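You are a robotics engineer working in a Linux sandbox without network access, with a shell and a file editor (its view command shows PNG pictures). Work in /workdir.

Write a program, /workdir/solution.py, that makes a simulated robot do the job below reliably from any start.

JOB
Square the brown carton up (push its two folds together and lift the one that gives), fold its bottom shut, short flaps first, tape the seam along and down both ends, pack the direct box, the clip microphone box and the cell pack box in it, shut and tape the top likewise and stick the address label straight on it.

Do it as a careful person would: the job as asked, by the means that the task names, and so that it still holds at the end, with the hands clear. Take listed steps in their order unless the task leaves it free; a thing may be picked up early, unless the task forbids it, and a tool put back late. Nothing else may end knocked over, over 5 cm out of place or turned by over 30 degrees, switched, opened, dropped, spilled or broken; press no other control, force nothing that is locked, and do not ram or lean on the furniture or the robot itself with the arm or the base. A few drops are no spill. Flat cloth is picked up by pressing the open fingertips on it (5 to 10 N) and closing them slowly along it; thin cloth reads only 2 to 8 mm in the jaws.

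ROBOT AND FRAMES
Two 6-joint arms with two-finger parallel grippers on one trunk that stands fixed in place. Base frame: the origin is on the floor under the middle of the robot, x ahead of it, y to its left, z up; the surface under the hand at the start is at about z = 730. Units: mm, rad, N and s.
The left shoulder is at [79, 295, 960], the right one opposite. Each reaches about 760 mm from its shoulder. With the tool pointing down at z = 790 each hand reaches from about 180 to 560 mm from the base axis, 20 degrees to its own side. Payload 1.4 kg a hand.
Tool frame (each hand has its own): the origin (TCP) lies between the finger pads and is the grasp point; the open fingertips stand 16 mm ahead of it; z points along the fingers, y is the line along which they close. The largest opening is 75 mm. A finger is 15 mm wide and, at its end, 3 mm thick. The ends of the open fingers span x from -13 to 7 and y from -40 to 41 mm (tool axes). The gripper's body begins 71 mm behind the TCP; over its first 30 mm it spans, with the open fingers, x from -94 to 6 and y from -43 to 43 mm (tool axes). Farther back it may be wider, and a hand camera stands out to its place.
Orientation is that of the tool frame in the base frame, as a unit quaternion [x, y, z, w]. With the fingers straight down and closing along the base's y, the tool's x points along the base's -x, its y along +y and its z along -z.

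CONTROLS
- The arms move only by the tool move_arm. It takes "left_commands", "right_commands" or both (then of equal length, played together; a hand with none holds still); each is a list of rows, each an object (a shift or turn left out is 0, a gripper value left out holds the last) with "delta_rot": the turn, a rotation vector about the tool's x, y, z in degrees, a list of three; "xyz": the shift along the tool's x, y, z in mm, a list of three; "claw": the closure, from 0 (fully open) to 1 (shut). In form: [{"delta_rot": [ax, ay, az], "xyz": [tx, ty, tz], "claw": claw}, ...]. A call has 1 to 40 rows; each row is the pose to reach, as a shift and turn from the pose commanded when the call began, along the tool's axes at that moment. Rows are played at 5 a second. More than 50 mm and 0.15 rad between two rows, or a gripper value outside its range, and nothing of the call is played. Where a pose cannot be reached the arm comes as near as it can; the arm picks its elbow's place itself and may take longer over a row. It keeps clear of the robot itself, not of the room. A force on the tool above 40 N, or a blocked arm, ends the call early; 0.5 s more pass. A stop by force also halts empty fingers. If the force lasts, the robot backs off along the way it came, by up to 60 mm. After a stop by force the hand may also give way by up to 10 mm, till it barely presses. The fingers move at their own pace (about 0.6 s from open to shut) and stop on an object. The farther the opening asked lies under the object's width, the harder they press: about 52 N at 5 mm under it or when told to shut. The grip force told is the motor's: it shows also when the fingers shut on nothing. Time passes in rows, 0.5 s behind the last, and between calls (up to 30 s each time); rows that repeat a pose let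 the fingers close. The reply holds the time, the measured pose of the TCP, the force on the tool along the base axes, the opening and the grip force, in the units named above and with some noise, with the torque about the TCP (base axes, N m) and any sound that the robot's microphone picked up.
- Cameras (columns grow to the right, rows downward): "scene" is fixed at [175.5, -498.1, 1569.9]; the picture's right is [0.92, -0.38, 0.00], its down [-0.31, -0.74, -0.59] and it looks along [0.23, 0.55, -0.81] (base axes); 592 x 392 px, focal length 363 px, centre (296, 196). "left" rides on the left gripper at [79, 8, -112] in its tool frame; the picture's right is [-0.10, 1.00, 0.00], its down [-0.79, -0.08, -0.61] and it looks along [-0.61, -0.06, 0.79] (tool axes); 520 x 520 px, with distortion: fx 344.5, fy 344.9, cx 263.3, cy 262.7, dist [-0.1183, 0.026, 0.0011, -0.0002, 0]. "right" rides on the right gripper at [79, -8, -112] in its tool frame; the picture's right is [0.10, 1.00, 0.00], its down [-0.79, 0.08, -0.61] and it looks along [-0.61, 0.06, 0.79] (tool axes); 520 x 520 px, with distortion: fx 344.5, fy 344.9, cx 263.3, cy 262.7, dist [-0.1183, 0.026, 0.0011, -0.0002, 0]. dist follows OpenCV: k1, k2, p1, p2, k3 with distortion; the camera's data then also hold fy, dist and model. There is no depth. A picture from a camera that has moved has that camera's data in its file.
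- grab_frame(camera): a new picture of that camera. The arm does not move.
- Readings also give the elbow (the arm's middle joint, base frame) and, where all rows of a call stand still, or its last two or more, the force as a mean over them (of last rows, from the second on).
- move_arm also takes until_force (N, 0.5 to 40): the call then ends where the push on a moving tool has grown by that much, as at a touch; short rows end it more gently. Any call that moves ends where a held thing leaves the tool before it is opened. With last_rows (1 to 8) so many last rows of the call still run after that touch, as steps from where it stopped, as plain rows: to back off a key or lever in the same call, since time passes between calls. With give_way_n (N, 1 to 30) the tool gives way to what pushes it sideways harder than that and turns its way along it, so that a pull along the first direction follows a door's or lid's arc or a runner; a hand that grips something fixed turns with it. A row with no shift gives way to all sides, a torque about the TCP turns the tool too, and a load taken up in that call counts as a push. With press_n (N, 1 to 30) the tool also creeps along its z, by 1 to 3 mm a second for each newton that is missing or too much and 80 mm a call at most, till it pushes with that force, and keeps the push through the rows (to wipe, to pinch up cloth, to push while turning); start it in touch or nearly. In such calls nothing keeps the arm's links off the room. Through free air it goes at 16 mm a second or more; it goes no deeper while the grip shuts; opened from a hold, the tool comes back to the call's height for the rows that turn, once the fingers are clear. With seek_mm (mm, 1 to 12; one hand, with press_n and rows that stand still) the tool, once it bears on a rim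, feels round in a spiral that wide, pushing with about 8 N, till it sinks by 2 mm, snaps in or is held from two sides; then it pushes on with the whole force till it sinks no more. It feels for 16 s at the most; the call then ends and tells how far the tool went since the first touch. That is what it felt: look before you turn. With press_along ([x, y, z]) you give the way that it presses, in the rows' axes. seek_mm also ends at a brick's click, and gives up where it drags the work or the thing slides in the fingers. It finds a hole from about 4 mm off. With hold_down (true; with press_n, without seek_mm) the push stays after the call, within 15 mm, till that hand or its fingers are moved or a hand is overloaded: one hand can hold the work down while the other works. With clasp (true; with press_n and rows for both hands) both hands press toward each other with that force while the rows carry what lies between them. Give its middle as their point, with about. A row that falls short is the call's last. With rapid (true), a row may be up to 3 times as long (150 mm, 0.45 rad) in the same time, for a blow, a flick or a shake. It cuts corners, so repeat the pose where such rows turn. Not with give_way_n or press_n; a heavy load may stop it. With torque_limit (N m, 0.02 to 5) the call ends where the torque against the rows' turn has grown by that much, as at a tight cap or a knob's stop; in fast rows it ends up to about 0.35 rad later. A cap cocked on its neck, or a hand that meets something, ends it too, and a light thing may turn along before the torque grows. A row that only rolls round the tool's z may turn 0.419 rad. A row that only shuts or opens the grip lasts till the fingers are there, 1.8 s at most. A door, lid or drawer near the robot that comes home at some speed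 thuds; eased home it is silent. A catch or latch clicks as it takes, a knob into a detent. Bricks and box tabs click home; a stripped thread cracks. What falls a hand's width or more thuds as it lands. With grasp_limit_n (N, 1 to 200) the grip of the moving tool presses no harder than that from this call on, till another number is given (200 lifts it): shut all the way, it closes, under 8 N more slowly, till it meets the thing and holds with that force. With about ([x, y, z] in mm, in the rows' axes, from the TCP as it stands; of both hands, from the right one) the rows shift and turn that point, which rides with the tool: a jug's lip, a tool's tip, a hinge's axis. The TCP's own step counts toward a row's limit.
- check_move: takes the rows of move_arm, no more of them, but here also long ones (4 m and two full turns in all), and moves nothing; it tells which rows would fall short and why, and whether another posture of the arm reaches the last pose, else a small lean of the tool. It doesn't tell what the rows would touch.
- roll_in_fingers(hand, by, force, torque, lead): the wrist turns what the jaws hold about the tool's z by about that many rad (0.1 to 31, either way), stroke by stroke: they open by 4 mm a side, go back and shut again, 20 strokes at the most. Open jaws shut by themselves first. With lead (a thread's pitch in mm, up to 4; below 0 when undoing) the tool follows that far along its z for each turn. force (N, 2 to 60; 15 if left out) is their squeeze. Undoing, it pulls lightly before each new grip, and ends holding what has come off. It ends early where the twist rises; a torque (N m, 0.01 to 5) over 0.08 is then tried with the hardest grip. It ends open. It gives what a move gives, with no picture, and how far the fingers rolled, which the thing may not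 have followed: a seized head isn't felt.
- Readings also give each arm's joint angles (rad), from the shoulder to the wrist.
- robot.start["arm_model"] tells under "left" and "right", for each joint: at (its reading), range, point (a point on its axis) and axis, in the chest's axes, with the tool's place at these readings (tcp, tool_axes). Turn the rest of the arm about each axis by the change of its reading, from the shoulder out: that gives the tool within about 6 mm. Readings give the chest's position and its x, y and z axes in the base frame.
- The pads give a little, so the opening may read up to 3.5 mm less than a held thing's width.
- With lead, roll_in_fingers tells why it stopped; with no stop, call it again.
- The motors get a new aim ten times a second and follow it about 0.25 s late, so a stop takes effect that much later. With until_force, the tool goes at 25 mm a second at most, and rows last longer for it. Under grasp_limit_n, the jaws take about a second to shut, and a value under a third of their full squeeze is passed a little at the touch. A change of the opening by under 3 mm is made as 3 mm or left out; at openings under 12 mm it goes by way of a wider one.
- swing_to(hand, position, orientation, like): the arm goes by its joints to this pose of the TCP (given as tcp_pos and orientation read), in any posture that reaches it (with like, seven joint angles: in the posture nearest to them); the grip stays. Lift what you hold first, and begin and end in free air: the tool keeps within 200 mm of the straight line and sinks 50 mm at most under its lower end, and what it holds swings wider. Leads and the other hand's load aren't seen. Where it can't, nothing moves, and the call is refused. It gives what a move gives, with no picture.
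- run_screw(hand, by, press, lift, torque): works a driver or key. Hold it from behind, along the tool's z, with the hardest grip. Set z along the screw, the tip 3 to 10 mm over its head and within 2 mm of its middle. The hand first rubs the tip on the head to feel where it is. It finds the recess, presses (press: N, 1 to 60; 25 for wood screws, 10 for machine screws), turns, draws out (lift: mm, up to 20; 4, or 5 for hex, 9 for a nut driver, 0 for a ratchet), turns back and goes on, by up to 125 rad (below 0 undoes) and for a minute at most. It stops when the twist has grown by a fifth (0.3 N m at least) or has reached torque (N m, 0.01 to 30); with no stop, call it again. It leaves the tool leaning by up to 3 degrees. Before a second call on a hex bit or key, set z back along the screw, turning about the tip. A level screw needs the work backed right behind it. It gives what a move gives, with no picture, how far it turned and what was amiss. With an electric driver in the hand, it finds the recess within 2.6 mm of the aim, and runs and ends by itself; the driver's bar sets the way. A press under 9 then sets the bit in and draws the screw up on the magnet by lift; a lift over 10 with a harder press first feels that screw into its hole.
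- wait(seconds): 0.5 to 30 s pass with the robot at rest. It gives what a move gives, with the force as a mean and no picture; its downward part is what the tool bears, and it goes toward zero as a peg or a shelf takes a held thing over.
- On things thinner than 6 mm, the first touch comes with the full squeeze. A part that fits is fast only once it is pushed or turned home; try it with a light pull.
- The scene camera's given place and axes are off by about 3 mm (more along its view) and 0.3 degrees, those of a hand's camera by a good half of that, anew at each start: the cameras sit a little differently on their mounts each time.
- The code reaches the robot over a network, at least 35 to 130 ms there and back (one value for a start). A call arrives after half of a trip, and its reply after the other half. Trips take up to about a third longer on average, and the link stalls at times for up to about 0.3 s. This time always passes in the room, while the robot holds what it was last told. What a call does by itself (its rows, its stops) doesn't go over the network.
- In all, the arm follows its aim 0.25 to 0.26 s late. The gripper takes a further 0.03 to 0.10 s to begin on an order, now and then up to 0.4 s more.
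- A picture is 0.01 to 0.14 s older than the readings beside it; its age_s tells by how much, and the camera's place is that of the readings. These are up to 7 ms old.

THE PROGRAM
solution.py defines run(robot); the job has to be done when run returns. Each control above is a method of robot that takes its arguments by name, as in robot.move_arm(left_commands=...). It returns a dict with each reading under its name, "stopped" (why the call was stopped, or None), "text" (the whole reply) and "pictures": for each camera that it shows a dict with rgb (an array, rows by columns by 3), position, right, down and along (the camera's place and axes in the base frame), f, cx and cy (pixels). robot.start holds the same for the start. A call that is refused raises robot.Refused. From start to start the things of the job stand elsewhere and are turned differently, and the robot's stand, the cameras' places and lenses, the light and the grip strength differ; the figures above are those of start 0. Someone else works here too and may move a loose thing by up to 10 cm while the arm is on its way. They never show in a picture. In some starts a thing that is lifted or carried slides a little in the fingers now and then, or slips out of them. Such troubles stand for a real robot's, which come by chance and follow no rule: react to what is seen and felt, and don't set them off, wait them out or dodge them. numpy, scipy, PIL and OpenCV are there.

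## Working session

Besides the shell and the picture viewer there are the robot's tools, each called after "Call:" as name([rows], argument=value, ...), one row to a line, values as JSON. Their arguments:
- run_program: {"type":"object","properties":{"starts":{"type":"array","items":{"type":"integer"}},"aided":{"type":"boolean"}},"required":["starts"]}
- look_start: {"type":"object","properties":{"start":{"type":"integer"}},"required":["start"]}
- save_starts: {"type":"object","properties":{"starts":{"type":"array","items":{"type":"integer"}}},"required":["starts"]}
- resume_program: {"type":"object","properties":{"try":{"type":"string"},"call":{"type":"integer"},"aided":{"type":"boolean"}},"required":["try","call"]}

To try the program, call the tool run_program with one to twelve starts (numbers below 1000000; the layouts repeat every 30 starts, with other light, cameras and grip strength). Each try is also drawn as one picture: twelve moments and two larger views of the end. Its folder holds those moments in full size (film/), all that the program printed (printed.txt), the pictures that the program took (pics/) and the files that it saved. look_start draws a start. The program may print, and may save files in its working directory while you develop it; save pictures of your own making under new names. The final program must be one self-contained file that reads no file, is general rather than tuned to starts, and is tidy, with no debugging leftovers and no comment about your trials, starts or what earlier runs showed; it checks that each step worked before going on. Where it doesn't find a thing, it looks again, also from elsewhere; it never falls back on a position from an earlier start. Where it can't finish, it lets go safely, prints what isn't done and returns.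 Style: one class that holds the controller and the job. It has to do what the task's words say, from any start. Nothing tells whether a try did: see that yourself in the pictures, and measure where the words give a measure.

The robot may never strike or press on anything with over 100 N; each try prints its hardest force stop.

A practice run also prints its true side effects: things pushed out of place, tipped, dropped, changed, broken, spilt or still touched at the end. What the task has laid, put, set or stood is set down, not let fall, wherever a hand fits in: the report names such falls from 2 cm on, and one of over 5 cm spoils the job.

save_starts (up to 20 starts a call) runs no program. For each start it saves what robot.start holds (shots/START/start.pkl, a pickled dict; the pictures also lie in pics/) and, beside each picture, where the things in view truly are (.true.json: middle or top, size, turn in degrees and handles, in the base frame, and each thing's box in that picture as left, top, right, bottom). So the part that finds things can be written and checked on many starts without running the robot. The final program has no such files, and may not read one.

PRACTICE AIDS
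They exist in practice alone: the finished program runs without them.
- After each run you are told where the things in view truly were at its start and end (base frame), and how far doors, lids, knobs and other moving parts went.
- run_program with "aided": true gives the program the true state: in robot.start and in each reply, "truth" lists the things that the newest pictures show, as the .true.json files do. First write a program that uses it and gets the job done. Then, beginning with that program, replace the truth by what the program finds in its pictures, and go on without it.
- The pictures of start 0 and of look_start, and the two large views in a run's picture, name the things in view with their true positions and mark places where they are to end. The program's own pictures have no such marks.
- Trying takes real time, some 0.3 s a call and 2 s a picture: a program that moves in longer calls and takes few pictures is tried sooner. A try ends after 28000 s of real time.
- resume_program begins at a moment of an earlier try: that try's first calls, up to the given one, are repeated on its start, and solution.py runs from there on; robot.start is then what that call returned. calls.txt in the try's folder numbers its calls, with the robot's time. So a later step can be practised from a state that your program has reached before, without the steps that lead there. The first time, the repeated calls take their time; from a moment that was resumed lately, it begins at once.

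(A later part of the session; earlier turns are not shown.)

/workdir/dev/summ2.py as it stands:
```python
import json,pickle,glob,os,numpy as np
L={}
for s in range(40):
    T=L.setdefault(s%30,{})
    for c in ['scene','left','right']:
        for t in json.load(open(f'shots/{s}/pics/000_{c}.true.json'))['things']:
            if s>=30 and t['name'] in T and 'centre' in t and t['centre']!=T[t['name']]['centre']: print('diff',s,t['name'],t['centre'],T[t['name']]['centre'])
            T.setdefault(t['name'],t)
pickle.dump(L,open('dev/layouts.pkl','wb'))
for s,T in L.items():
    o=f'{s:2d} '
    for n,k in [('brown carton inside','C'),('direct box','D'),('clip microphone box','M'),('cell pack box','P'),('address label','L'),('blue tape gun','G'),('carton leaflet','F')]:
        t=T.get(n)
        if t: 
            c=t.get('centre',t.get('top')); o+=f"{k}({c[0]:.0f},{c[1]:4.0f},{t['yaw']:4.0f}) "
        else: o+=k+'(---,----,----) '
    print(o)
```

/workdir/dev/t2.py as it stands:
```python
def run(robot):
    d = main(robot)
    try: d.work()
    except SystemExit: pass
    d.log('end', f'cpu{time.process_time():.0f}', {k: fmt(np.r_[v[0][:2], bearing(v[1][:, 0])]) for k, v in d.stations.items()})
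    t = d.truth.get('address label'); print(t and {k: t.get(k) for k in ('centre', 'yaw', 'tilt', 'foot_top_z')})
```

```bash
cd /workdir; cat src/f_carton.py src/g_tape.py
```

```text
    # ------------------------------------------------------------------------------------------- squaring

    def seat_in_folds(self):
        """Sets a fingertip's edge into the groove of each fold of the flat carton, with a light touch."""
        self.approach('carton', lambda: {hand: at_fold(hand, *self.frame(), 10, 60) for hand in HANDS}, FOLD_WIDTH)
        c, Y = self.frame()
        lead, ground = {hand: np.zeros(3) for hand in HANDS}, {}

        def at(hand, out, up=0):
            return shifted(at_fold(hand, c, Y, out - 5 * (hand == 'left'), FOLD_HEIGHT[hand] + up), lead[hand])

        def lag():
            p, R = self.aimed('right')
            return (p + R @ FOLD_SPOT['right'] - self.spot('right', FOLD_SPOT['right'])) @ Y[:, 1]

        for hand in HANDS:
            above = at_fold(hand, c, Y, 11, 12)
            self.move({hand: above}, step=15, hold=1)
            lead[hand] = self.settle(hand, above)
            ground[hand] = self.feel(hand, -UP, FOLD_SPOT[hand], 28)[2] - FOLD_HEEL[hand]
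            lead[hand][2] = ground[hand] - TABLE
            self.move({hand: at(hand, 11 + 5 * (hand == 'left'), 6)}, step=5)
        self.move_both(at, (8, 3), (6,), step=3, hold=1)
        lead['right'][2] += ground['right'] + FOLD_HEIGHT['right'] - self.spot('right', FOLD_SPOT['right'])[2]
        free = lag()
        for out in np.arange(3, -14, -1.5):
            self.move_both(at, (out,), hold=1)
            if lag() > free + 2:
                return {hand: self.spot(hand, FOLD_SPOT[hand]) for hand in HANDS}
        raise RuntimeError('the fingers do not meet the folds')

    def raise_fold(self):
        """Pushes the folds together, lifts the right one and leads it up; gives where the right wall stands."""
        edge = self.seat_in_folds()
        c, Y = self.frame()
        along = Y[:, 1]
        foot = level(edge['right'], TABLE + 4) + 143 * along

        def pressing(hand, point, force):
            return self.pushing(hand, tip_at(point, Y @ rx(FOLD_LEAN[hand]) @ DOWN, FOLD_SPOT[hand]), (point, force))

        def backing(force, down):
            return pressing('left', edge['left'] - FLEX * force * along, -force * along - down * UP)

        def squeezing(hand, force):
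            if hand == 'left':
                return backing(force, 2 + 0.1 * force)
            up = np.interp(force, (3, 10), (0, 12))
            return pressing(hand, edge[hand] + (FLEX * force + up ** 2 / 690) * along + up * UP, force * along)

        def raising(hand, shear):
            force = np.interp(shear, (20, 37, 65, 90), (16, 9, 5, 3.5))
            if hand == 'left':
                return backing(force, 1.5)
            point = foot + Y @ rx(-shear) @ vec(0, -141, -2) + (2 * cos(shear) - np.interp(shear, (15, 90), (0, 4))) * UP
            return pressing(hand, point, Y @ rx(0.41 * shear) @ vec(0, force, 0))

        def check_resistance():
            if (edge['left'] - self.spot('left', FOLD_SPOT['left'])) @ along > 20:
                raise RuntimeError('the carton has slipped from the fingers')

        for force in (3, 6, 10, 14, 17):
            self.move_both(squeezing, (force,), step=4, hold=1)
            check_resistance()
        for shears in ((12, 18, 24), (30, 36, 42, 48), range(54, 91, 6)):
            self.move_both(raising, *zip(shears), step=10, hold=1)
            check_resistance()
            self.set_carton(LYING, foot + (100 - 70 * cos(shears[-1])) * along, Y, np.r_[shears[-1], np.zeros(8)])
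        return foot

    def overfold(self, foot, Y, start, farthest, seconds):
        """Leads the top of the right wall to an angle, holds it there and leads it back to upright."""
        def bearing_down(shear, down, ahead):
            pose, point = in_notch(foot, Y, shear)
            return self.pushing('right', pose, (point, ahead * Y[:, 1] - down * UP))

        ahead = 2 * np.sign(farthest - start)
        self.move({'right': [bearing_down(a, 6, ahead) for a in np.linspace(start, farthest, 6)]}, step=10)
        self.dwell(seconds)
        self.move({'right': [bearing_down(a, 4, 0) for a in np.linspace(farthest, 89, 8)]}, step=10, hold=2)
        above = in_notch(foot, Y, 89, 10)[0]
        self.move({'right': [above, shifted(above, Y @ vec(0, -80, 20))]}, hold=2)
        self.set_carton(LYING, foot + 100 * Y[:, 1], Y, np.r_[90, np.zeros(8)])

    def square(self):
        """Opens the flat carton into a tube, and works its creases till they keep it square."""
        if self.things['carton'].shape[SHEAR] < 20:
            self.move_flat_carton()
            foot, Y = self.raise_fold(), self.frame()[1]
            pose, point = in_notch(foot, Y, 95)
            self.move({'right': self.pushing('right', pose, (point, Y @ vec(0, 2, -6)))})
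            self.move({'left': [at_fold('left', foot + 26 * Y[:, 1], Y, out, up) for out, up in ((30, 15), (130, 60))]})
            with self.keeping('right'):
                self.rest('left')
            self.overfold(foot, Y, 95, 135, 12)
        for seconds, tolerance in ((25, 4.5), (30, 6), (None, 9)):
            shear = self.look('carton', [10] + [2] * 8).shape[SHEAR]
            if abs(shear - 90) < tolerance:
                return
            if seconds:
                c, Y = self.frame()
                foot = level(c, TABLE + 4) - (100 - 70 * cos(shear)) * Y[:, 1]
                self.travel('right', in_notch(foot, Y, shear + 1, 35)[0], FOLD_WIDTH['right'])
                self.move({'right': in_notch(foot, Y, shear + 1, 5)[0]}, step=10)
                self.overfold(foot, Y, shear + 1, *((135, seconds) if shear < 90 else (140 - shear, 2)))
        raise RuntimeError('the carton is not square')

    # ------------------------------------------------------------------------------- turning and sliding it

    def open_end(self):
        """Where the flaps that point up, or toward the robot, begin in the carton's shape."""
        return BOTTOM if self.turns in (LYING, INVERTED) else TOP

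    def tip_by_flap(self, place):
        """Stands the lying tube on its far end at a place, by the upper flap of its near end."""
        self.rest('left')
        self.approach('carton', lambda: {'right': at_fork(*self.frame(), 0, 58, -35, 5)}, {'right': 45})
        (c, Y), foot = self.frame(), STANDING[self.turns + 1] - TABLE
        self.move({'right': at_fork(c, Y, 0, 58, 28, 5)}, step=10, hold=1)
        self.move({'right': [at_fork(hinged_at(c, Y, foot, a), Y, a, 58, 28, min(5 + 1.3 * a, 18))
                             for a in (4, 10, 17, 24, 32)]}, step=12, hold=1)
        start = hinged_at(c, Y, foot, 32)
        self.move({'right': [at_fork(start, Y, 32, 58, 28, low) for low in np.linspace(14, 0, 5)]},
                  width={'right': np.linspace(37, 0, 5)}, hold=3, grasp_limit_n=15)
        if self.reply['right_width'] < 1:
            raise RuntimeError('the flap is not between the fingers')
        way = []
        for share in np.linspace(0, 1, 8)[1:]:
            tipped = 32 + 58 * share
            middle, heading = blend((start, Y), place, min(1, 1.5 * share))
            height = hinged_at(c, Y, foot, tipped)[2] + 10 * min(1, 4 * share)
            way.append(at_fork(level(middle, height), heading, tipped, 90 - tipped, 28))
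        self.move({'right': way}, hold=1)
        self.move({'right': at_fork(level(place[0], TABLE + foot + 1), place[1], 90, 0, 28)}, step=4, hold=1)
        self.grip('right', 30)
        self.set_carton(self.turns + 1, *place, self.things['carton'].shape)
        p, R = self.aimed('right')
        self.move({'right': (p + 52 * UP, place[1] @ ry(-20) @ place[1].T @ R)}, step=15, hold=1)
        self.rest('right')

    def clasping(self, hand, point, Y, pitch, force, out=0):
        """The aim for a hand that presses the carton's end wall beside a point of its middle plane."""
        inward = -SIDE[hand] * Y[:, 1]
        pose = astride(hand, point, Y, pitch, CLASP_LEAN, out - FLEX * force)
        return self.pushing(hand, pose, (point - 104 * inward, force * (inward + 0.05 * UP)))

    def clasp_point(self, c, Y):
        return level(c, CLASP[self.turns][1]) + CLASP[self.turns][0] * Y[:, 0]

    def clasp(self, force):
        """Takes the carton between the hands."""
        pitch = CLASP[self.turns][2]

        def before(hand, out, up):
            c, Y = self.frame()
            return astride(hand, self.clasp_point(c, Y) + Y @ vec(-0.3 * out, 0, up), Y, pitch, CLASP_LEAN, out)

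        self.approach('carton', lambda: {hand: before(hand, 22, 80) for hand in HANDS}, dict.fromkeys(HANDS, WIDEST))
        self.move_both(before, (16, 0))
        self.move_both(before, (3, 0), step=10)
        self.move_both(self.clasping, (self.clasp_point(*self.frame()), self.frame()[1], pitch, force), step=6, hold=1)

    def tip_by_clasp(self, place):
        """Lays the standing carton down away from the robot, with its middle at a place.

        The hands turn it most of the way in the air. It comes down while it goes forward, so that the table
        drags its lower edge the way it has to turn.
        """
        self.clasp(10)
        (c, Y), end = self.frame(), level(place[0], TABLE + 118)
        start, way = self.clasp_point(c, Y), []
        for tipped in np.linspace(0, 72, 13):
            point, heading = blend((start, Y), (end - 50 * place[1][:, 0], place[1]), tipped / 72)
            height = TABLE + (start[2] - TABLE) * cos(tipped) + 118 * sin(tipped) + min(18, 3 * tipped)
            way.append((level(point, height), heading, CLASP[self.turns][2] - tipped, 10))
        Y = place[1]
        way += [(end + Y @ vec(x, 0, z), Y, -10, 10) for x, z in ((-30, 34), (-12, 14))]
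        self.move_both(self.clasping, *way, step=12, hold=1)
        self.move_both(self.clasping, (end, Y, -10, 10), step=5, hold=1)
        self.move_both(self.clasping, (end, Y, -10, 0), step=6)
        self.set_carton((self.turns + 1) % 4, *place, self.things['carton'].shape)
        self.move_both(self.clasping, (end + 10 * UP, Y, 0, 0, 25), (end + 70 * UP, Y, 10, 0, 40), step=15)

    def slide(self, place):
        """Slides the squared carton to a place."""
        self.clasp(8)
        pitch, end, Y = CLASP[self.turns][2], self.clasp_point(*place), place[1]
        self.move_both(self.clasping, (end, Y, pitch, 8), step=15, hold=1)
        self.move_both(self.clasping, (end, Y, pitch, 0), step=6)
        self.set_carton(self.turns, *place, self.things['carton'].shape)
        self.move_both(self.clasping, (end, Y, pitch, 0, 16), (end + Y @ vec(-7, 0, 80), Y, pitch, 0, 22))

    def bring(self, station):
        """Sees to it that the carton stands well for the work at a station."""
        place = self.stations[station]
        for _ in range(4):
            self.look('carton')
            c, Y = self.frame()
            near = np.linalg.norm((c - place[0])[:2]) < 8 and angle_between(Y, place[1]) < 3
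            if near or self.comfort(station, c, Y) > min(self.comfort(station, *place) - 4, 8):
                return
            self.slide(place)
        raise RuntimeError('the carton does not come to its place')

    def turn_to(self, turns):
        """Tips the carton away from the robot till it stands on the wanted end."""
        c, Y = self.stations['tape']
        while self.turns != turns:
            if self.turns in STANDING:
                self.tip_by_clasp((c + 15 * Y[:, 0], Y))
            else:
                self.tip_by_flap((c, Y))
            self.look('carton')

    # ------------------------------------------------------------------------------------------------ flaps

    def folding(self, contact):
        """A function that gives a hand's aim for pushing a flap with a force."""
        c, Y = self.frame()

        def aim(hand, angle, force=0, radius=56, out=0, up=0):
            pose, point, way = contact(hand, c + up * UP, Y, angle, radius, out)
            return self.pushing(hand, pose, (point, force * way))
        return aim

    def lagging(self, contact, angle):
        """How far the hand that is the farther behind has stayed short of a flap's place at an angle."""
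        touches = {hand: contact(hand, *self.frame(), angle) for hand in HANDS}
        return max((point - compose(self.pose(hand), compose(invert(pose), (point, pose[1])))[0]) @ way
                   for hand, (pose, point, way) in touches.items())

    def set_flaps(self, first, angle):
        shape = self.things['carton'].shape.copy()
        shape[first:first + 2] = angle
        self.things['carton'].shape = shape

    def fold_short_flaps(self):
        """Folds the short flaps far in and holds them there, so that they spring back no farther than level."""
        first = self.open_end()
        angle = self.things['carton'].shape[first:first + 2].min()
        start = (0, 0, 35, 65) if angle < -10 else (min(angle, 55), 0, 56, 25)
        self.approach('carton', lambda: {hand: self.folding(on_short_flap)(hand, *start) for hand in HANDS},
                      dict.fromkeys(HANDS, 0))
        aim = self.folding(on_short_flap)
        self.move_both(aim, *[(0, 2, 40, 15)] * bool(angle < -10), (start[0], 1), step=10, hold=1)
        self.move_both(aim, *[(a, min(5, 2 + a / 4)) for a in np.linspace(start[0], 145, 20)[1:]], step=10, hold=2)
        self.dwell(20)
        lag = self.lagging(on_short_flap, 145)
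        self.move_both(aim, *zip(np.linspace(130, 55, 6)), step=20)
        self.set_flaps(first, 85)
        self.move({hand: shifted(self.aimed(hand), self.frame()[1] @ vec(0, 50 * SIDE[hand], 65)) for hand in HANDS})
        if lag > 16:
            raise RuntimeError('a short flap does not go in')

    def fold_long_flaps(self):
        """Folds the long flaps shut and holds them there; they then stay more than half way down."""
        first = self.open_end()
        self.approach('carton', lambda: {hand: self.folding(on_long_flap)(hand, 0, 0, 56, 30, 25) for hand in HANDS},
                      dict.fromkeys(HANDS, 0))
        aim = self.folding(on_long_flap)
        self.move_both(aim, (0, 0, 56, 18))
        self.move_both(aim, (0, 0, 56, 2), step=8, hold=1)
        for angles in (range(6, 43, 6), range(46, 96, 7)):
            self.move_both(aim, *[(a, min(6, 1 + a / 4)) for a in angles], step=10, hold=2)
            if self.lagging(on_long_flap, angles[-1]) > 14:
                self.move_both(aim, *zip(np.linspace(angles[-1], 0, 5)), (0, 0, 56, 18), (0, 0, 56, 30, 25), step=15)
                self.set_flaps(first, 70)
                raise RuntimeError('a long flap catches on a short one')
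        self.dwell(15)
        c, Y = self.frame()

        def leaving(hand, x, y, z):
            return tip_at(c + Y @ vec(SIDE[hand] * x, SIDE[hand] * y, z), Y @ sideways(hand, 52, 8))

        self.move_both(leaving, (28, 15, 110), step=10)
        self.set_flaps(first + 2, 53)
        self.move_both(leaving, (0, 110, 125))

    def bend_flaps_out(self):
        """Bends the short flaps of the top outward, to make room for the hand."""
        self.approach('carton', lambda: {hand: self.folding(inside_short_flap)(hand, 0, 0, 55, 22, 45) for hand in HANDS},
                      dict.fromkeys(HANDS, 50))
        aim = self.folding(inside_short_flap)
        self.move_both(aim, (0, 0, 55, 22))
        self.move_both(aim, (0, 0, 55, 2), step=8)
        self.move_both(aim, *[(a, min(4, 1 + a / 5)) for a in np.linspace(5, 75, 8)], step=10, hold=3)
        self.move_both(aim, *zip(np.linspace(65, 25, 5)), (25, 0, 100, 10, 20), step=15)
        self.set_flaps(TOP, -37)
        self.rest('right')
        if self.look('carton', [1] * 5 + [12, 12, 3, 3]).shape[TOP:TOP + 2].max() > -15:
            raise RuntimeError('a short flap is still in the way')

    # ----------------------------------------------------------------------------------------------- taping

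    def gun_aim(self, y, z, raised, force=(0, 0)):
        """The right hand's aim for the roller at a place beside the middle of the carton's top, pressing along y and z."""
        (c, Y), gun = self.frame(), self.things['gun']
        pose = gun_at(c, Y, vec(2, y, z) + self.trim, raised)
        return self.bearing_load('right', compose(pose, invert(gun.grip)), (pose[0] + pose[1] @ ROLLER, Y @ vec(0, *force)))

    def roll(self, *stages):
        """Leads the roller from place to place, and trims its aim by what it misses where it does not press."""
        (c, Y), gun = self.frame(), self.things['gun']
        for y, z, raised, *force in stages:
            self.move({'right': self.gun_aim(y, z, raised, force or (0, 0))}, step=8, hold=1)
            miss = vec(2, y, z + 54) - (gun.p + gun.R @ ROLLER - c) @ Y
            self.trim = self.trim + np.clip(0.6 * miss, -6, 6) * (vec(0, *(force or (0, 0))) == 0)

    def check_gun(self):
        """Makes sure that the gun has not slid far in the fingers."""
        self.check_grip('right')
        p, R = compose(self.things['gun'].grip, GUN_WORK)
        if np.linalg.norm(p) > 22 or angle_between(np.eye(3), R) > 14:
            raise RuntimeError('the gun has slid in the hand')

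    def hold_flaps(self):
        """Presses both long flaps shut with the left hand."""
        pose, _, width = on_both_flaps(*self.frame(), 45, 25)
        self.approach('carton', lambda: {'left': on_both_flaps(*self.frame(), 45, 25)[0]}, {'left': width})
        way, widths = [], []
        for angle in np.linspace(45, 90, 10):
            pose, point, width = on_both_flaps(*self.frame(), angle)
            way.append(self.pushing('left', pose, (point, -np.interp(angle, (45, 90), (0, 10)) * UP)))
            widths.append(width)
        self.move({'left': way}, step=12, width={'left': widths}, hold=2)
        self.set_flaps(self.open_end() + 2, 90)
        if (self.spot('left', (6, 0, 16)) - point)[2] > 9:
            raise RuntimeError('the long flaps do not shut')

    def lay_tape(self):
        """Rolls the tape up the right wall, along the seam and down the left wall, and cuts it."""
        (c, Y), sounds = self.frame(), len(self.sounds)
        with self.keeping('left'):
            self.move({'right': self.gun_aim(-140, -50, 80)}, hold=2)
            self.check_gun()
            self.roll((-130, -50, 80), (-122, -50, 80), *[(-116, z, 80, 5, 0) for z in (-50, -25, -4)])
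            if not self.heard('rip', sounds):
                raise RuntimeError('the tape does not take on the carton')
            self.roll((-116, -2, 80, 1, 0), (-116, 8, 80), (-106, 20, 80), (-86, 18, 76), (-86, 18, 76))
            self.check_gun()
            self.roll((-86, 12, 75, 1, -2), (-84, 12, 75, 1, -5), (-80, 12, 73, 1, -7), (-60, 12, 70, 1, -7),
                      (-40, 12, 70, 1, -7))
        with self.keeping('right'):
            self.move({'left': shifted(self.aimed('left'), Y @ vec(0, 15, 50))}, step=8)
            self.move({'left': shifted(self.aimed('left'), Y @ vec(0, 100, 30))})
            self.travel('left', self.resting('left'), 0)
            self.roll(*[(y, 12, np.interp(y, (-40, 75), (70, 3)), 1, -7) for y in (-10, 20, 50, 75, 88)])
            self.travel('left', over_the_gun(c, Y, 55))
            self.move({'left': over_the_gun(c, Y, 8)})
            self.move({'left': self.pushing('left', over_the_gun(c, Y, 2), (c + Y @ vec(10, -45, 54), -12 * UP))},
                      step=5, hold=1)
            self.check_gun()
            self.roll((94, 13, 3, 1, 0), (108, 14, 3, 1, 0), (119, 6, 3), (120, -12, 3))
            sounds = len(self.sounds)
            self.roll((116, -12, 3, -2, 0), *[(116, z, 3, -5, 0) for z in (-14, -25, -40, -55)], (119, -55, 3))
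            laid = self.heard('rip', sounds)
            self.move({'left': over_the_gun(c, Y, 55)}, step=15)
            self.rest('left')
        for y in (126, 145, 170, 195, 220, 240, 260):
            if not self.heard('snap', sounds):
                self.roll((y, -55, np.interp(y, (120, 170), (10, 45))))
        if not (laid and self.heard('snap', sounds)):
            raise RuntimeError('the tape is not laid to its end and cut')

    def tape(self):
        """Tapes the folded end of the carton and puts the gun down again."""
        end = self.open_end()
        self.rest('left')
        self.look('gun')
        self.ready_gun()
        gun = self.take('right', 'gun', GUN_WORK, 22, 200)
        self.trim = np.zeros(3)
        self.travel('right', self.gun_aim(-190, -20, 75), hold=3)
        self.check_gun()
        with self.keeping('right'):
            self.hold_flaps()
        self.lay_tape()
        self.taped.append(end)
        self.set_flaps(end, 90)
        self.set_down('right', gun.origin)

    def shut(self):
        """Folds and tapes the end of the carton that points up, short flaps first."""
        end = self.open_end()
        if end not in self.taped:
            if self.things['carton'].shape[end:end + 2].min() < 75:
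                self.fold_short_flaps()
            self.bring('tape')
            if self.things['carton'].shape[end + 2:end + 4].min() < 40:
                self.fold_long_flaps()
            self.tape()
        bend = np.zeros(9)
        bend[end + 2:end + 4] = 10
        if self.look('carton', bend).shape[end + 2:end + 4].min() < 72:
            self.taped.remove(end)
            raise RuntimeError('the tape does not hold the flaps')
        self.set_flaps(end + 2, 90)
```

```bash
cd /workdir/dev; python3 summ2.py | cut -c1-220; cat b.py; cat ed.py
```

```text
#!/usr/bin/env python3
# b.py final | b.py tN [run stage] : builds solution.py
import sys,glob,base64,zlib,pickle
s=''.join(open(f).read() for f in sorted(glob.glob('/workdir/src/*.py')))
if sys.argv[1]!='final':
    s+=open('/workdir/dev/dbg.py').read()
    st='None'
    if len(sys.argv)>2:
        R=glob.glob('/workdir/runs/'+(sys.argv[2] if '_' in sys.argv[2] else f'{int(sys.argv[2]):03d}_*'))[0]; b=open(f'{R}/ck_{sys.argv[3]}.pkl','rb').read(); t=pickle.loads(b)['t']
        n=[int(l.split()[0]) for l in open(R+'/calls.txt') if l.split()[0].isdigit() and abs(float(l.split()[1])-t)<.06 and 'grab' not in l]
        print(R.split('/')[-1],'call',n); st=repr(base64.b64encode(zlib.compress(b)))
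    s+=f'\nSTATE={st}\n'+open(f'/workdir/dev/{sys.argv[1]}.py').read()
open('/workdir/solution.py','w').write(s)
import glob
def sub(a,b,n=1):
    hits=[(f,open(f).read()) for f in sorted(glob.glob('/workdir/src/*.py'))]
    total=sum(s.count(a) for _,s in hits); assert total==n,(a[:70],total)
    for f,s in hits:
        if a in s: open(f,'w').write(s.replace(a,b))
def method(name,new):
    """replace a whole method (or top-level function)"""
    import re
    for f in sorted(glob.glob('/workdir/src/*.py')):
        s=open(f).read(); m=re.search(r'^( *)def '+name+r'\(.*\n(?:(?:\1 +.*|)\n)*',s,re.M)
        if m:
            old=m.group(0); tail=old[len(old.rstrip('\n')):]
            open(f,'w').write(s[:m.start()]+(new.strip('\n')+tail if new else '')+s[m.end():]); return
    raise KeyError(name)Traceback (most recent call last):
  File "/workdir/dev/summ2.py", line 6, in <module>
    for t in json.load(open(f'shots/{s}/pics/000_{c}.true.json'))['things']:
                       ~~~~^^^^^^^^^^^^^^^^^^^^^^^^^^^^^^^^^^^^^
FileNotFoundError: [Errno 2] No such file or directory: 'shots/0/pics/000_scene.true.json'
```

```bash
cd /workdir; python3 dev/summ2.py | cut -c1-200; cp dev/t2.py dev/t5.py; sed -i 's/^def run(robot):/TROUBLES = 3\ndef run(robot):/' dev/t5.py; python3 dev/b.py t5; tail -12 solution.py
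```

```text
diff 36 address label [604.0, 238.0, 805.0] [605.0, 238.0, 805.0]
diff 36 brown carton front top flap [506.0, 30.0, 732.0] [506.0, 29.0, 732.0]
diff 36 blue tape gun [441.0, -444.0, 759.0] [440.0, -444.0, 759.0]
diff 36 address label [604.0, 238.0, 805.0] [605.0, 238.0, 805.0]
diff 36 brown carton front top flap [506.0, 30.0, 732.0] [506.0, 29.0, 732.0]
diff 36 blue tape gun [441.0, -444.0, 759.0] [440.0, -444.0, 759.0]
diff 36 address label [604.0, 238.0, 805.0] [605.0, 238.0, 805.0]
diff 36 brown carton front top flap [506.0, 30.0, 732.0] [506.0, 29.0, 732.0]
diff 36 blue tape gun [441.0, -444.0, 759.0] [440.0, -444.0, 759.0]
 0 C(375,-103, -88) D(346, 303, -24) M(342, 172, -60) P(452,  90,  -5) L(499, 265, -63) G(---,----,----) F(---,----,----) 
 1 C(422,-151,   0) D(501,  58, -10) M(306, 127,-127) P(489, 185,-161) L(644, 152,-113) G(462,-462,  31) F(765,-215, -89) 
 2 C(414,-232,  63) D(496, 145,-172) M(360, 142,  49) P(607,-166, 123) L(635,  45,-108) G(485,-507,  11) F(783,-374, -95) 
 3 C(493,-136, -90) D(518, 104, -93) M(439, 157,-106) P(594,  23,-115) L(721,  54, -90) G(562,-522,  10) F(---,----,----) 
 4 C(346,-190, -61) D(538,  72, 164) M(357, 216, 148) P(626,-163,  32) L(643, 101,-101) G(513,-507,   8) F(795,-261, -91) 
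 5 C(412,-170, -96) D(407, 251,-124) M(346,  73, -77) P(552, 100, 179) L(651,  95, -86) G(---,----,----) F(775,-253, -93) 
 6 C(401, -49, -53) D(404, 174, -96) M(318, 242, -81) P(501, 210,-101) L(605, 238, -76) G(440,-444,  10) F(---,----,----) 
 7 C(342,-168, -87) D(480, 199,-158) M(392,  61, 113) P(582,-133,  24) L(646,  71,-106) G(517,-458,   5) F(---,----,----) 
 8 C(443,-136, -90) D(565,  63,-118) M(341, 125, -95) P(547, 190,   5) L(671,  54, -90) G(512,-522,  10) F(---,----,----) 
 9 C(433, -74, -93) D(541, 152,  86) M(397, 203, -22) P(650, -13, 153) L(699, 186,-102) G(486,-404,   9) F(---,----,----) 
10 C(413,-284, -19) D(379, -25,  11) M(342, 203, -67) P(592, -77, -14) L(647,  62,-100) G(---,----,----) F(---,----,----) 
11 C(361, -87,-107) D(397, 335,-143) M(402, 199,-168) P(548,  88, -44) L(661, 177, -79) G(---,----,----) F(---,----,----) 
12 C(286,-177, -83) D(403, 186, 135) M(284,  18,  63) P(593, -21,  50) L(514, 127,-106) G(403,-539,  -4) F(737,-307, -92) 
13 C(455,-220, -96) D(438, -60,-179) M(414,  84,  46) P(601,  45,  -2) L(721, -46, -90) G(---,----,----) F(---,----,----) 
14 C(350, -98, -36) D(387, 261,  39) M(261, 229, -52) P(443, 138, -87) L(562, 114, -75) G(408,-405,   0) F(---,----,----) 
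15 C(473,-162, -77) D(584,  73,-145) M(397, 187,  59) P(550, 212,-114) L(696, 101, -87) G(---,----,----) F(---,----,----) 
16 C(393, -86, -90) D(439, 210, 133) M(405,  83,  -1) P(526,  56,-176) L(621, 104, -90) G(462,-472,  10) F(---,----,----) 
17 C(392,-284,  -6) D(473,  82,  82) M(375,  55,  99) P(451, -54,  -3) L(571,  57, -86) G(494,-592,  29) F(---,----,----) 
18 C(392,-220, -76) D(402,  -9, 173) M(413, 102, 113) P(528,  62, 106) L(671,  33,-111) G(---,----,----) F(---,----,----) 
19 C(427,-179, -74) D(503,  94, 171) M(401,  42,  97) P(650,  32,-141) L(745,  45, -94) G(---,----,----) F(---,----,----) 
20 C(447,-112, -89) D(400, 166, 100) M(364,  53,  -9) P(493,  96, -14) L(608, 120, -73) G(484,-485,  34) F(---,----,----) 
21 C(462,-232, -65) D(486,  46, 158) M(503, 144, 165) P(702,  64,   6) L(666, -70, -93) G(---,----,----) F(---,----,----) 
22 C(517,-229,-106) D(651,  64,  40) M(478,   1,  48) P(713, -89, -90) L(770,  62,-115) G(---,----,----) F(---,----,----) 
23 C(272,-251, -61) D(405,  66,-151) M(378, -36,-171) P(556, -94,   5) L(539,  66,-123) G(---,----,----) F(---,----,----) 
24 C(444,-314,-106) D(474,  73,-100) M(369,-133,-138) P(483, -44,-140) L(683, -33,-101) G(---,----,----) F(---,----,----) 
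25 C(393,-186, -90) D(419, 144,-176) M(376,   4,  80) P(495,  60, -84) L(621,   4, -90) G(---,----,----) F(---,----,----) 
26 C(499, -74,-150) D(537, 230, 113) M(434, 133,  83) P(343,  98, 126) L(621, 104, -90) G(462,-472,  10) F(---,----,----) 
27 C(404,-106,-104) D(542,  82,  -2) M(369, 103,-163) P(496, 206,-123) L(673, 110, -94) G(---,----,----) F(---,----,----) 
28 C(393, -36, -90) D(417, 293, 174) M(318, 138,  94) P(456, 139,  41) L(621, 154, -90) G(462,-422,  10) F(---,----,----) 
29 C(486,-177,-114) D(431,  33, 121) M(359, 146,  18) P(484, 197,-159) L(715,  49, -62) G(---,----,----) F(---,----,----) 
    if STATE: vars(d).update(pickle.loads(zlib.decompress(base64.b64decode(STATE)))['state']); d.troubles = 0
    else: pickle.dump(dict(robot.start), open('start.pkl', 'wb'))
    return d

STATE=None
TROUBLES = 3
def run(robot):
    d = main(robot)
    try: d.work()
    except SystemExit: pass
    d.log('end', f'cpu{time.process_time():.0f}', {k: fmt(np.r_[v[0][:2], bearing(v[1][:, 0])]) for k, v in d.stations.items()})
    t = d.truth.get('address label'); print(t and {k: t.get(k) for k in ('centre', 'yaw', 'tilt', 'foot_top_z')})
```

Call:
run_program(starts=[31,32,34,36,39,44], aided=true)

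```text
start 31: the program ran to its end; ended at 229 s after 140 calls; force stops 0; side effects: none; picture: runs/077_start31/film.png
truly, at the start (base frame, mm): brown carton middle [422.0, -107.0, 732.0], turned 0.0 degrees; direct box middle [501.0, 58.0, 748.0], turned -10.0 degrees; brown carton inside top [422.0, -151.0, 803.0], turned 0.0 degrees; clip microphone box middle [306.0, 127.0, 746.0], turned -127.0 degrees; cell pack box middle [489.0, 185.0, 745.0], turned -161.0 degrees; address label middle [644.0, 152.0, 805.0], turned -113.0 degrees; brown carton left wall middle [392.0, -107.0, 738.0], turned to 2.0 degrees (shut 90.0, open 0.0); brown carton left bottom flap middle [392.0, -189.0, 738.0], turned to 0.0 degrees (shut 90.0, open 0.0); brown carton left top flap middle [392.0, -24.0, 738.0], turned to 0.0 degrees (shut 90.0, open 0.0); brown carton front bottom flap middle [423.0, -193.0, 732.0], turned to 0.0 degrees (shut 90.0, open 0.0); brown carton front top flap middle [422.0, -20.0, 732.0], turned to 0.0 degrees (shut 90.0, open 0.0); brown carton back wall middle [562.0, -106.0, 741.0], turned to 178.0 degrees (shut 90.0, open 0.0); brown carton back bottom flap middle [562.0, -193.0, 741.0], turned to 0.0 degrees (shut 90.0, open 0.0); brown carton back top flap middle [562.0, -20.0, 741.0], turned to 0.0 degrees (shut 90.0, open 0.0); brown carton right top flap middle [592.0, -24.0, 734.0], turned to -0.0 degrees (shut 90.0, open 0.0); blue tape gun middle [462.0, -462.0, 759.0], turned 31.0 degrees
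truly, at the end (base frame, mm): brown carton middle [421.0, -134.0, 732.0], turned -2.0 degrees; direct box middle [529.0, 380.0, 748.0], turned -90.0 degrees; brown carton inside top [420.0, -179.0, 803.0], turned -2.0 degrees; clip microphone box middle [409.0, 383.0, 746.0], turned -179.0 degrees; cell pack box middle [285.0, 390.0, 745.0], turned -90.0 degrees; address label middle [644.0, 152.0, 805.0], turned -113.0 degrees; blue tape gun middle [363.0, -530.0, 759.0], turned 50.0 degrees
truly, parts that move: brown carton left wall turns from 90 (shut) to 0 (open) degrees: 2 at the start, 2 to 2 on the way, 2 at the end; brown carton left bottom flap turns from 90 (shut) to 0 (open) degrees: 0 at the start, 0 to 0 on the way, 0 at the end; brown carton left top flap turns from 90 (shut) to 0 (open) degrees: 0 at the start, 0 to 0.3 on the way, 0.3 at the end; brown carton front bottom flap turns from 90 (shut) to 0 (open) degrees: 0 at the start, 0 to 0 on the way, 0 at the end; brown carton front top flap turns from 90 (shut) to 0 (open) degrees: 0 at the start, 0 to 0 on the way, 0 at the end; brown carton back wall turns from 90 (shut) to 0 (open) degrees: 178 at the start, 178 to 178 on the way, 178 at the end; brown carton back bottom flap turns from 90 (shut) to 0 (open) degrees: 0 at the start, 0 to 0 on the way, 0 at the end; brown carton back top flap turns from 90 (shut) to 0 (open) degrees: 0 at the start, 0 to 0.5 on the way, 0.5 at the end

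start 32: the program ran to its end; ended at 487 s after 266 calls; force stops 2, the hardest at 45 N; side effects: none; picture: runs/077_start32/film.png
truly, at the start (base frame, mm): brown carton middle [375.0, -211.0, 732.0], turned 63.0 degrees; direct box middle [496.0, 145.0, 748.0], turned -172.0 degrees; brown carton inside top [414.0, -232.0, 803.0], turned 63.0 degrees; clip microphone box middle [360.0, 142.0, 746.0], turned 49.0 degrees; cell pack box middle [607.0, -166.0, 745.0], turned 123.0 degrees; address label middle [635.0, 45.0, 805.0], turned -108.0 degrees; brown carton left wall middle [361.0, -238.0, 738.0], turned to 2.0 degrees (shut 90.0, open 0.0); brown carton left top flap middle [287.0, -200.0, 738.0], turned to 0.0 degrees (shut 90.0, open 0.0); brown carton front top flap middle [298.0, -172.0, 732.0], turned to 0.0 degrees (shut 90.0, open 0.0); brown carton left bottom flap middle [434.0, -276.0, 738.0], turned to 0.0 degrees (shut 90.0, open 0.0); brown carton front bottom flap middle [451.0, -251.0, 732.0], turned to 0.0 degrees (shut 90.0, open 0.0); brown carton back wall middle [439.0, -87.0, 741.0], turned to 178.0 degrees (shut 90.0, open 0.0); brown carton back top flap middle [362.0, -47.0, 741.0], turned to 0.0 degrees (shut 90.0, open 0.0); brown carton back bottom flap middle [515.0, -127.0, 741.0], turned to 0.0 degrees (shut 90.0, open 0.0); blue tape gun middle [485.0, -507.0, 759.0], turned 11.0 degrees; label feeder middle [671.0, 33.0, 767.0], turned -108.0 degrees
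truly, at the end (base frame, mm): brown carton middle [414.0, -144.0, 732.0], turned -56.0 degrees; direct box middle [430.0, 286.0, 748.0], turned 180.0 degrees; brown carton inside top [376.0, -169.0, 803.0], turned -56.0 degrees; clip microphone box middle [280.0, 258.0, 746.0], turned 89.0 degrees; cell pack box middle [635.0, -341.0, 745.0], turned 110.0 degrees; address label middle [635.0, 45.0, 805.0], turned -108.0 degrees; brown carton front bottom flap middle [342.0, -192.0, 732.0], turned to 0.0 degrees (shut 90.0, open 0.0); brown carton left bottom flap middle [328.0, -165.0, 738.0], turned to 0.4 degrees (shut 90.0, open 0.0); brown carton left wall middle [397.0, -119.0, 738.0], turned to 2.0 degrees (shut 90.0, open 0.0); brown carton back bottom flap middle [419.0, -309.0, 740.0], turned to 0.5 degrees (shut 90.0, open 0.0); brown carton right bottom flap middle [439.0, -332.0, 734.0], turned to -0.1 degrees (shut 90.0, open 0.0); brown carton back wall middle [491.0, -261.0, 741.0], turned to 178.0 degrees (shut 90.0, open 0.0); brown carton left top flap middle [466.0, -74.0, 738.0], turned to 0.4 degrees (shut 90.0, open 0.0); brown carton front top flap middle [485.0, -97.0, 732.0], turned to -0.0 degrees (shut 90.0, open 0.0); brown carton back top flap middle [563.0, -213.0, 740.0], turned to 0.5 degrees (shut 90.0, open 0.0); blue tape gun middle [385.0, -503.0, 759.0], turned 40.0 degrees
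truly, parts that move: brown carton left wall turns from 90 (shut) to 0 (open) degrees: 2 at the start, 2 to 2 on the way, 2 at the end; brown carton left top flap turns from 90 (shut) to 0 (open) degrees: 0 at the start, -0.4 to 0.5 on the way, 0.4 at the end; brown carton front top flap turns from 90 (shut) to 0 (open) degrees: 0 at the start, -0.1 to 0.5 on the way, -0 at the end; brown carton left bottom flap turns from 90 (shut) to 0 (open) degrees: 0 at the start, 0 to 0.4 on the way, 0.4 at the end; brown carton front bottom flap turns from 90 (shut) to 0 (open) degrees: 0 at the start, -0.1 to 0.2 on the way, 0 at the end; brown carton back wall turns from 90 (shut) to 0 (open) degrees: 178 at the start, 178 to 178 on the way, 178 at the end; brown carton back top flap turns from 90 (shut) to 0 (open) degrees: 0 at the start, -0.1 to 0.5 on the way, 0.5 at the end; brown carton back bottom flap turns from 90 (shut) to 0 (open) degrees: 0 at the start, 0 to 0.5 on the way, 0.5 at the end

start 34: the program ran to its end; ended at 335 s after 202 calls; force stops 4, the hardest at 44 N; side effects: none; picture: runs/077_start34/film.png
truly, at the start (base frame, mm): brown carton middle [385.0, -168.0, 732.0], turned -61.0 degrees; direct box middle [538.0, 72.0, 748.0], turned 164.0 degrees; brown carton inside top [346.0, -190.0, 803.0], turned -61.0 degrees; clip microphone box middle [357.0, 216.0, 746.0], turned 148.0 degrees; cell pack box middle [626.0, -163.0, 745.0], turned 32.0 degrees; address label middle [643.0, 101.0, 805.0], turned -101.0 degrees; brown carton front bottom flap middle [310.0, -210.0, 732.0], turned to 0.0 degrees (shut 90.0, open 0.0); brown carton left bottom flap middle [299.0, -181.0, 738.0], turned to 0.0 degrees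 (shut 90.0, open 0.0); brown carton back bottom flap middle [376.0, -332.0, 741.0], turned to 0.0 degrees (shut 90.0, open 0.0); brown carton left wall middle [371.0, -142.0, 738.0], turned to 2.0 degrees (shut 90.0, open 0.0); brown carton back wall middle [452.0, -291.0, 741.0], turned to 178.0 degrees (shut 90.0, open 0.0); brown carton front top flap middle [461.0, -127.0, 732.0], turned to 0.0 degrees (shut 90.0, open 0.0); brown carton left top flap middle [443.0, -102.0, 738.0], turned to 0.0 degrees (shut 90.0, open 0.0); brown carton back top flap middle [528.0, -250.0, 741.0], turned to 0.0 degrees (shut 90.0, open 0.0); blue tape gun middle [513.0, -507.0, 759.0], turned 8.0 degrees; carton leaflet middle [795.0, -261.0, 863.0], turned -91.0 degrees
truly, at the end (base frame, mm): brown carton middle [401.0, -129.0, 732.0], turned -50.0 degrees; direct box middle [475.0, 345.0, 748.0], turned -180.0 degrees; brown carton inside top [367.0, -157.0, 803.0], turned -50.0 degrees; clip microphone box middle [325.0, 348.0, 746.0], turned -180.0 degrees; cell pack box middle [535.0, 258.0, 745.0], turned 1.0 degrees; address label middle [643.0, 101.0, 805.0], turned -101.0 degrees; brown carton front bottom flap middle [335.0, -184.0, 732.0], turned to 0.0 degrees (shut 90.0, open 0.0); brown carton left bottom flap middle [318.0, -159.0, 738.0], turned to -0.0 degrees (shut 90.0, open 0.0); brown carton back bottom flap middle [424.0, -292.0, 740.0], turned to 0.4 degrees (shut 90.0, open 0.0); brown carton left wall middle [382.0, -106.0, 738.0], turned to 2.0 degrees (shut 90.0, open 0.0); brown carton right bottom flap middle [446.0, -312.0, 734.0], turned to -0.0 degrees (shut 90.0, open 0.0); brown carton back wall middle [490.0, -236.0, 741.0], turned to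 178.0 degrees (shut 90.0, open 0.0); brown carton front top flap middle [467.0, -74.0, 732.0], turned to 0.0 degrees (shut 90.0, open 0.0); brown carton left top flap middle [445.0, -53.0, 738.0], turned to 0.0 degrees (shut 90.0, open 0.0); brown carton back top flap middle [557.0, -181.0, 741.0], turned to 0.0 degrees (shut 90.0, open 0.0); blue tape gun middle [484.0, -533.0, 759.0], turned 40.0 degrees
truly, parts that move: brown carton front bottom flap turns from 90 (shut) to 0 (open) degrees: 0 at the start, 0 to 0 on the way, 0 at the end; brown carton left bottom flap turns from 90 (shut) to 0 (open) degrees: 0 at the start, 0 to 0 on the way, -0 at the end; brown carton back bottom flap turns from 90 (shut) to 0 (open) degrees: 0 at the start, 0 to 0.4 on the way, 0.4 at the end; brown carton left wall turns from 90 (shut) to 0 (open) degrees: 2 at the start, 2 to 2 on the way, 2 at the end; brown carton back wall turns from 90 (shut) to 0 (open) degrees: 178 at the start, 178 to 178 on the way, 178 at the end; brown carton front top flap turns from 90 (shut) to 0 (open) degrees: 0 at the start, 0 to 0 on the way, 0 at the end; brown carton left top flap turns from 90 (shut) to 0 (open) degrees: 0 at the start, 0 to 0 on the way, 0 at the end; brown carton back top flap turns from 90 (shut) to 0 (open) degrees: 0 at the start, 0 to 0 on the way, 0 at the end

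start 36: the program ran to its end; ended at 1025 s after 565 calls; force stops 0; side effects: none; picture: runs/077_start36/film.png
truly, at the start (base frame, mm): brown carton middle [437.0, -22.0, 732.0], turned -53.0 degrees; direct box middle [404.0, 174.0, 748.0], turned -96.0 degrees; brown carton inside top [401.0, -49.0, 803.0], turned -53.0 degrees; clip microphone box middle [318.0, 242.0, 746.0], turned -81.0 degrees; cell pack box middle [501.0, 210.0, 745.0], turned -101.0 degrees; address label middle [604.0, 238.0, 805.0], turned -76.0 degrees; brown carton left bottom flap middle [353.0, -48.0, 738.0], turned to 0.0 degrees (shut 90.0, open 0.0); brown carton front bottom flap middle [368.0, -74.0, 732.0], turned to 0.0 degrees (shut 90.0, open 0.0); brown carton left wall middle [419.0, 2.0, 738.0], turned to 2.0 degrees (shut 90.0, open 0.0); brown carton back bottom flap middle [452.0, -186.0, 741.0], turned to 0.0 degrees (shut 90.0, open 0.0); brown carton back wall middle [521.0, -134.0, 741.0], turned to 178.0 degrees (shut 90.0, open 0.0); brown carton left top flap middle [485.0, 51.0, 738.0], turned to 0.0 degrees (shut 90.0, open 0.0); brown carton front top flap middle [506.0, 30.0, 732.0], turned to 0.0 degrees (shut 90.0, open 0.0); brown carton back top flap middle [590.0, -82.0, 741.0], turned to 0.0 degrees (shut 90.0, open 0.0); label feeder middle [641.0, 247.0, 767.0], turned -76.0 degrees; blue tape gun middle [441.0, -444.0, 759.0], turned 10.0 degrees
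truly, at the end (base frame, mm): brown carton middle [510.0, -113.0, 782.0], turned -93.0 degrees; address label middle [400.0, -106.0, 835.0], turned 179.0 degrees; blue tape gun middle [441.0, -441.0, 759.0], turned 12.0 degrees
truly, parts that move: brown carton left bottom flap turns from 90 (shut) to 0 (open) degrees: 0 at the start, 0 to 149.3 on the way, 89.7 at the end; brown carton front bottom flap turns from 90 (shut) to 0 (open) degrees: 0 at the start, 0 to 90.3 on the way, 90 at the end; brown carton left wall turns from 90 (shut) to 0 (open) degrees: 2 at the start, 2 to 135 on the way, 87.2 at the end; brown carton back bottom flap turns from 90 (shut) to 0 (open) degrees: 0 at the start, -1.4 to 90.4 on the way, 90 at the end; brown carton back wall turns from 90 (shut) to 0 (open) degrees: 178 at the start, 45 to 178 on the way, 92.8 at the end; brown carton left top flap turns from 90 (shut) to 0 (open) degrees: 0 at the start, -71.5 to 146.8 on the way, 90 at the end; brown carton front top flap turns from 90 (shut) to 0 (open) degrees: 0 at the start, -1.4 to 90.3 on the way, 90.2 at the end; brown carton back top flap turns from 90 (shut) to 0 (open) degrees: 0 at the start, 0 to 90.4 on the way, 90.3 at the end

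start 39: the program ran to its end; ended at 1057 s after 563 calls; force stops 0; side effects: none; picture: runs/077_start39/film.png
truly, at the start (base frame, mm): brown carton middle [477.0, -76.0, 732.0], turned -93.0 degrees; direct box middle [541.0, 152.0, 748.0], turned 86.0 degrees; brown carton inside top [433.0, -74.0, 803.0], turned -93.0 degrees; clip microphone box middle [397.0, 203.0, 746.0], turned -22.0 degrees; cell pack box middle [650.0, -13.0, 745.0], turned 153.0 degrees; address label middle [699.0, 186.0, 805.0], turned -102.0 degrees; brown carton back bottom flap middle [384.0, -212.0, 741.0], turned to 0.0 degrees (shut 90.0, open 0.0); brown carton front bottom flap middle [391.0, -72.0, 732.0], turned to 0.0 degrees (shut 90.0, open 0.0); brown carton left bottom flap middle [396.0, -42.0, 738.0], turned to 0.0 degrees (shut 90.0, open 0.0); brown carton back wall middle [470.0, -216.0, 741.0], turned to 178.0 degrees (shut 90.0, open 0.0); brown carton left wall middle [479.0, -46.0, 738.0], turned to 2.0 degrees (shut 90.0, open 0.0); brown carton back top flap middle [556.0, -221.0, 741.0], turned to 0.0 degrees (shut 90.0, open 0.0); brown carton left top flap middle [561.0, -51.0, 738.0], turned to 0.0 degrees (shut 90.0, open 0.0); brown carton front top flap middle [563.0, -81.0, 732.0], turned to 0.0 degrees (shut 90.0, open 0.0); blue tape gun middle [486.0, -404.0, 759.0], turned 9.0 degrees
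truly, at the end (base frame, mm): brown carton middle [500.0, -113.0, 782.0], turned -91.0 degrees; address label middle [392.0, -115.0, 835.0], turned 179.0 degrees; blue tape gun middle [489.0, -407.0, 759.0], turned 10.0 degrees
truly, parts that move: brown carton back bottom flap turns from 90 (shut) to 0 (open) degrees: 0 at the start, -1.4 to 90.3 on the way, 90 at the end; brown carton front bottom flap turns from 90 (shut) to 0 (open) degrees: 0 at the start, -1.2 to 90.4 on the way, 90 at the end; brown carton left bottom flap turns from 90 (shut) to 0 (open) degrees: 0 at the start, 0 to 147.5 on the way, 89.8 at the end; brown carton back wall turns from 90 (shut) to 0 (open) degrees: 178 at the start, 45 to 178 on the way, 92.7 at the end; brown carton left wall turns from 90 (shut) to 0 (open) degrees: 2 at the start, 2 to 135 on the way, 87.3 at the end; brown carton back top flap turns from 90 (shut) to 0 (open) degrees: 0 at the start, -0.2 to 90.4 on the way, 90.3 at the end; brown carton left top flap turns from 90 (shut) to 0 (open) degrees: 0 at the start, -74.6 to 146.2 on the way, 90 at the end; brown carton front top flap turns from 90 (shut) to 0 (open) degrees: 0 at the start, -1.4 to 90.3 on the way, 90.2 at the end

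start 44: the program ran to its end; ended at 1058 s after 573 calls; force stops 0; side effects: none; picture: runs/077_start44/film.png
truly, at the start (base frame, mm): brown carton middle [376.0, -62.0, 732.0], turned -36.0 degrees; direct box middle [387.0, 261.0, 748.0], turned 39.0 degrees; brown carton inside top [350.0, -98.0, 803.0], turned -36.0 degrees; clip microphone box middle [261.0, 229.0, 746.0], turned -52.0 degrees; cell pack box middle [443.0, 138.0, 745.0], turned -87.0 degrees; address label middle [562.0, 114.0, 805.0], turned -75.0 degrees; brown carton left bottom flap middle [303.0, -111.0, 738.0], turned to 0.0 degrees (shut 90.0, open 0.0); brown carton front bottom flap middle [325.0, -132.0, 732.0], turned to 0.0 degrees (shut 90.0, open 0.0); brown carton left wall middle [352.0, -45.0, 738.0], turned to 2.0 degrees (shut 90.0, open 0.0); brown carton left top flap middle [400.0, 22.0, 738.0], turned to 0.0 degrees (shut 90.0, open 0.0); brown carton back bottom flap middle [439.0, -214.0, 741.0], turned to 0.0 degrees (shut 90.0, open 0.0); brown carton front top flap middle [427.0, 7.0, 732.0], turned to 0.0 degrees (shut 90.0, open 0.0); brown carton back wall middle [489.0, -145.0, 741.0], turned to 178.0 degrees (shut 90.0, open 0.0); brown carton right bottom flap middle [465.0, -229.0, 734.0], turned to -0.0 degrees (shut 90.0, open 0.0); brown carton back top flap middle [540.0, -75.0, 741.0], turned to 0.0 degrees (shut 90.0, open 0.0); label feeder middle [598.0, 124.0, 767.0], turned -75.0 degrees
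truly, at the end (base frame, mm): brown carton middle [509.0, -100.0, 782.0], turned -93.0 degrees; address label middle [403.0, -97.0, 835.0], turned 178.0 degrees; blue tape gun middle [405.0, -405.0, 759.0], turned 0.0 degrees
truly, parts that move: brown carton left bottom flap turns from 90 (shut) to 0 (open) degrees: 0 at the start, 0 to 148.6 on the way, 89.7 at the end; brown carton front bottom flap turns from 90 (shut) to 0 (open) degrees: 0 at the start, 0 to 90.3 on the way, 90.1 at the end; brown carton left wall turns from 90 (shut) to 0 (open) degrees: 2 at the start, 2 to 135 on the way, 87.3 at the end; brown carton left top flap turns from 90 (shut) to 0 (open) degrees: 0 at the start, -73.5 to 147.2 on the way, 90 at the end; brown carton back bottom flap turns from 90 (shut) to 0 (open) degrees: 0 at the start, -1.5 to 90.3 on the way, 90 at the end; brown carton front top flap turns from 90 (shut) to 0 (open) degrees: 0 at the start, -1.4 to 90.4 on the way, 90.3 at the end; brown carton back wall turns from 90 (shut) to 0 (open) degrees: 178 at the start, 45 to 178 on the way, 92.7 at the end; brown carton right bottom flap turns from 90 (shut) to 0 (open) degrees: -0 at the start, -0 to 146.1 on the way, 89.7 at the end
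```

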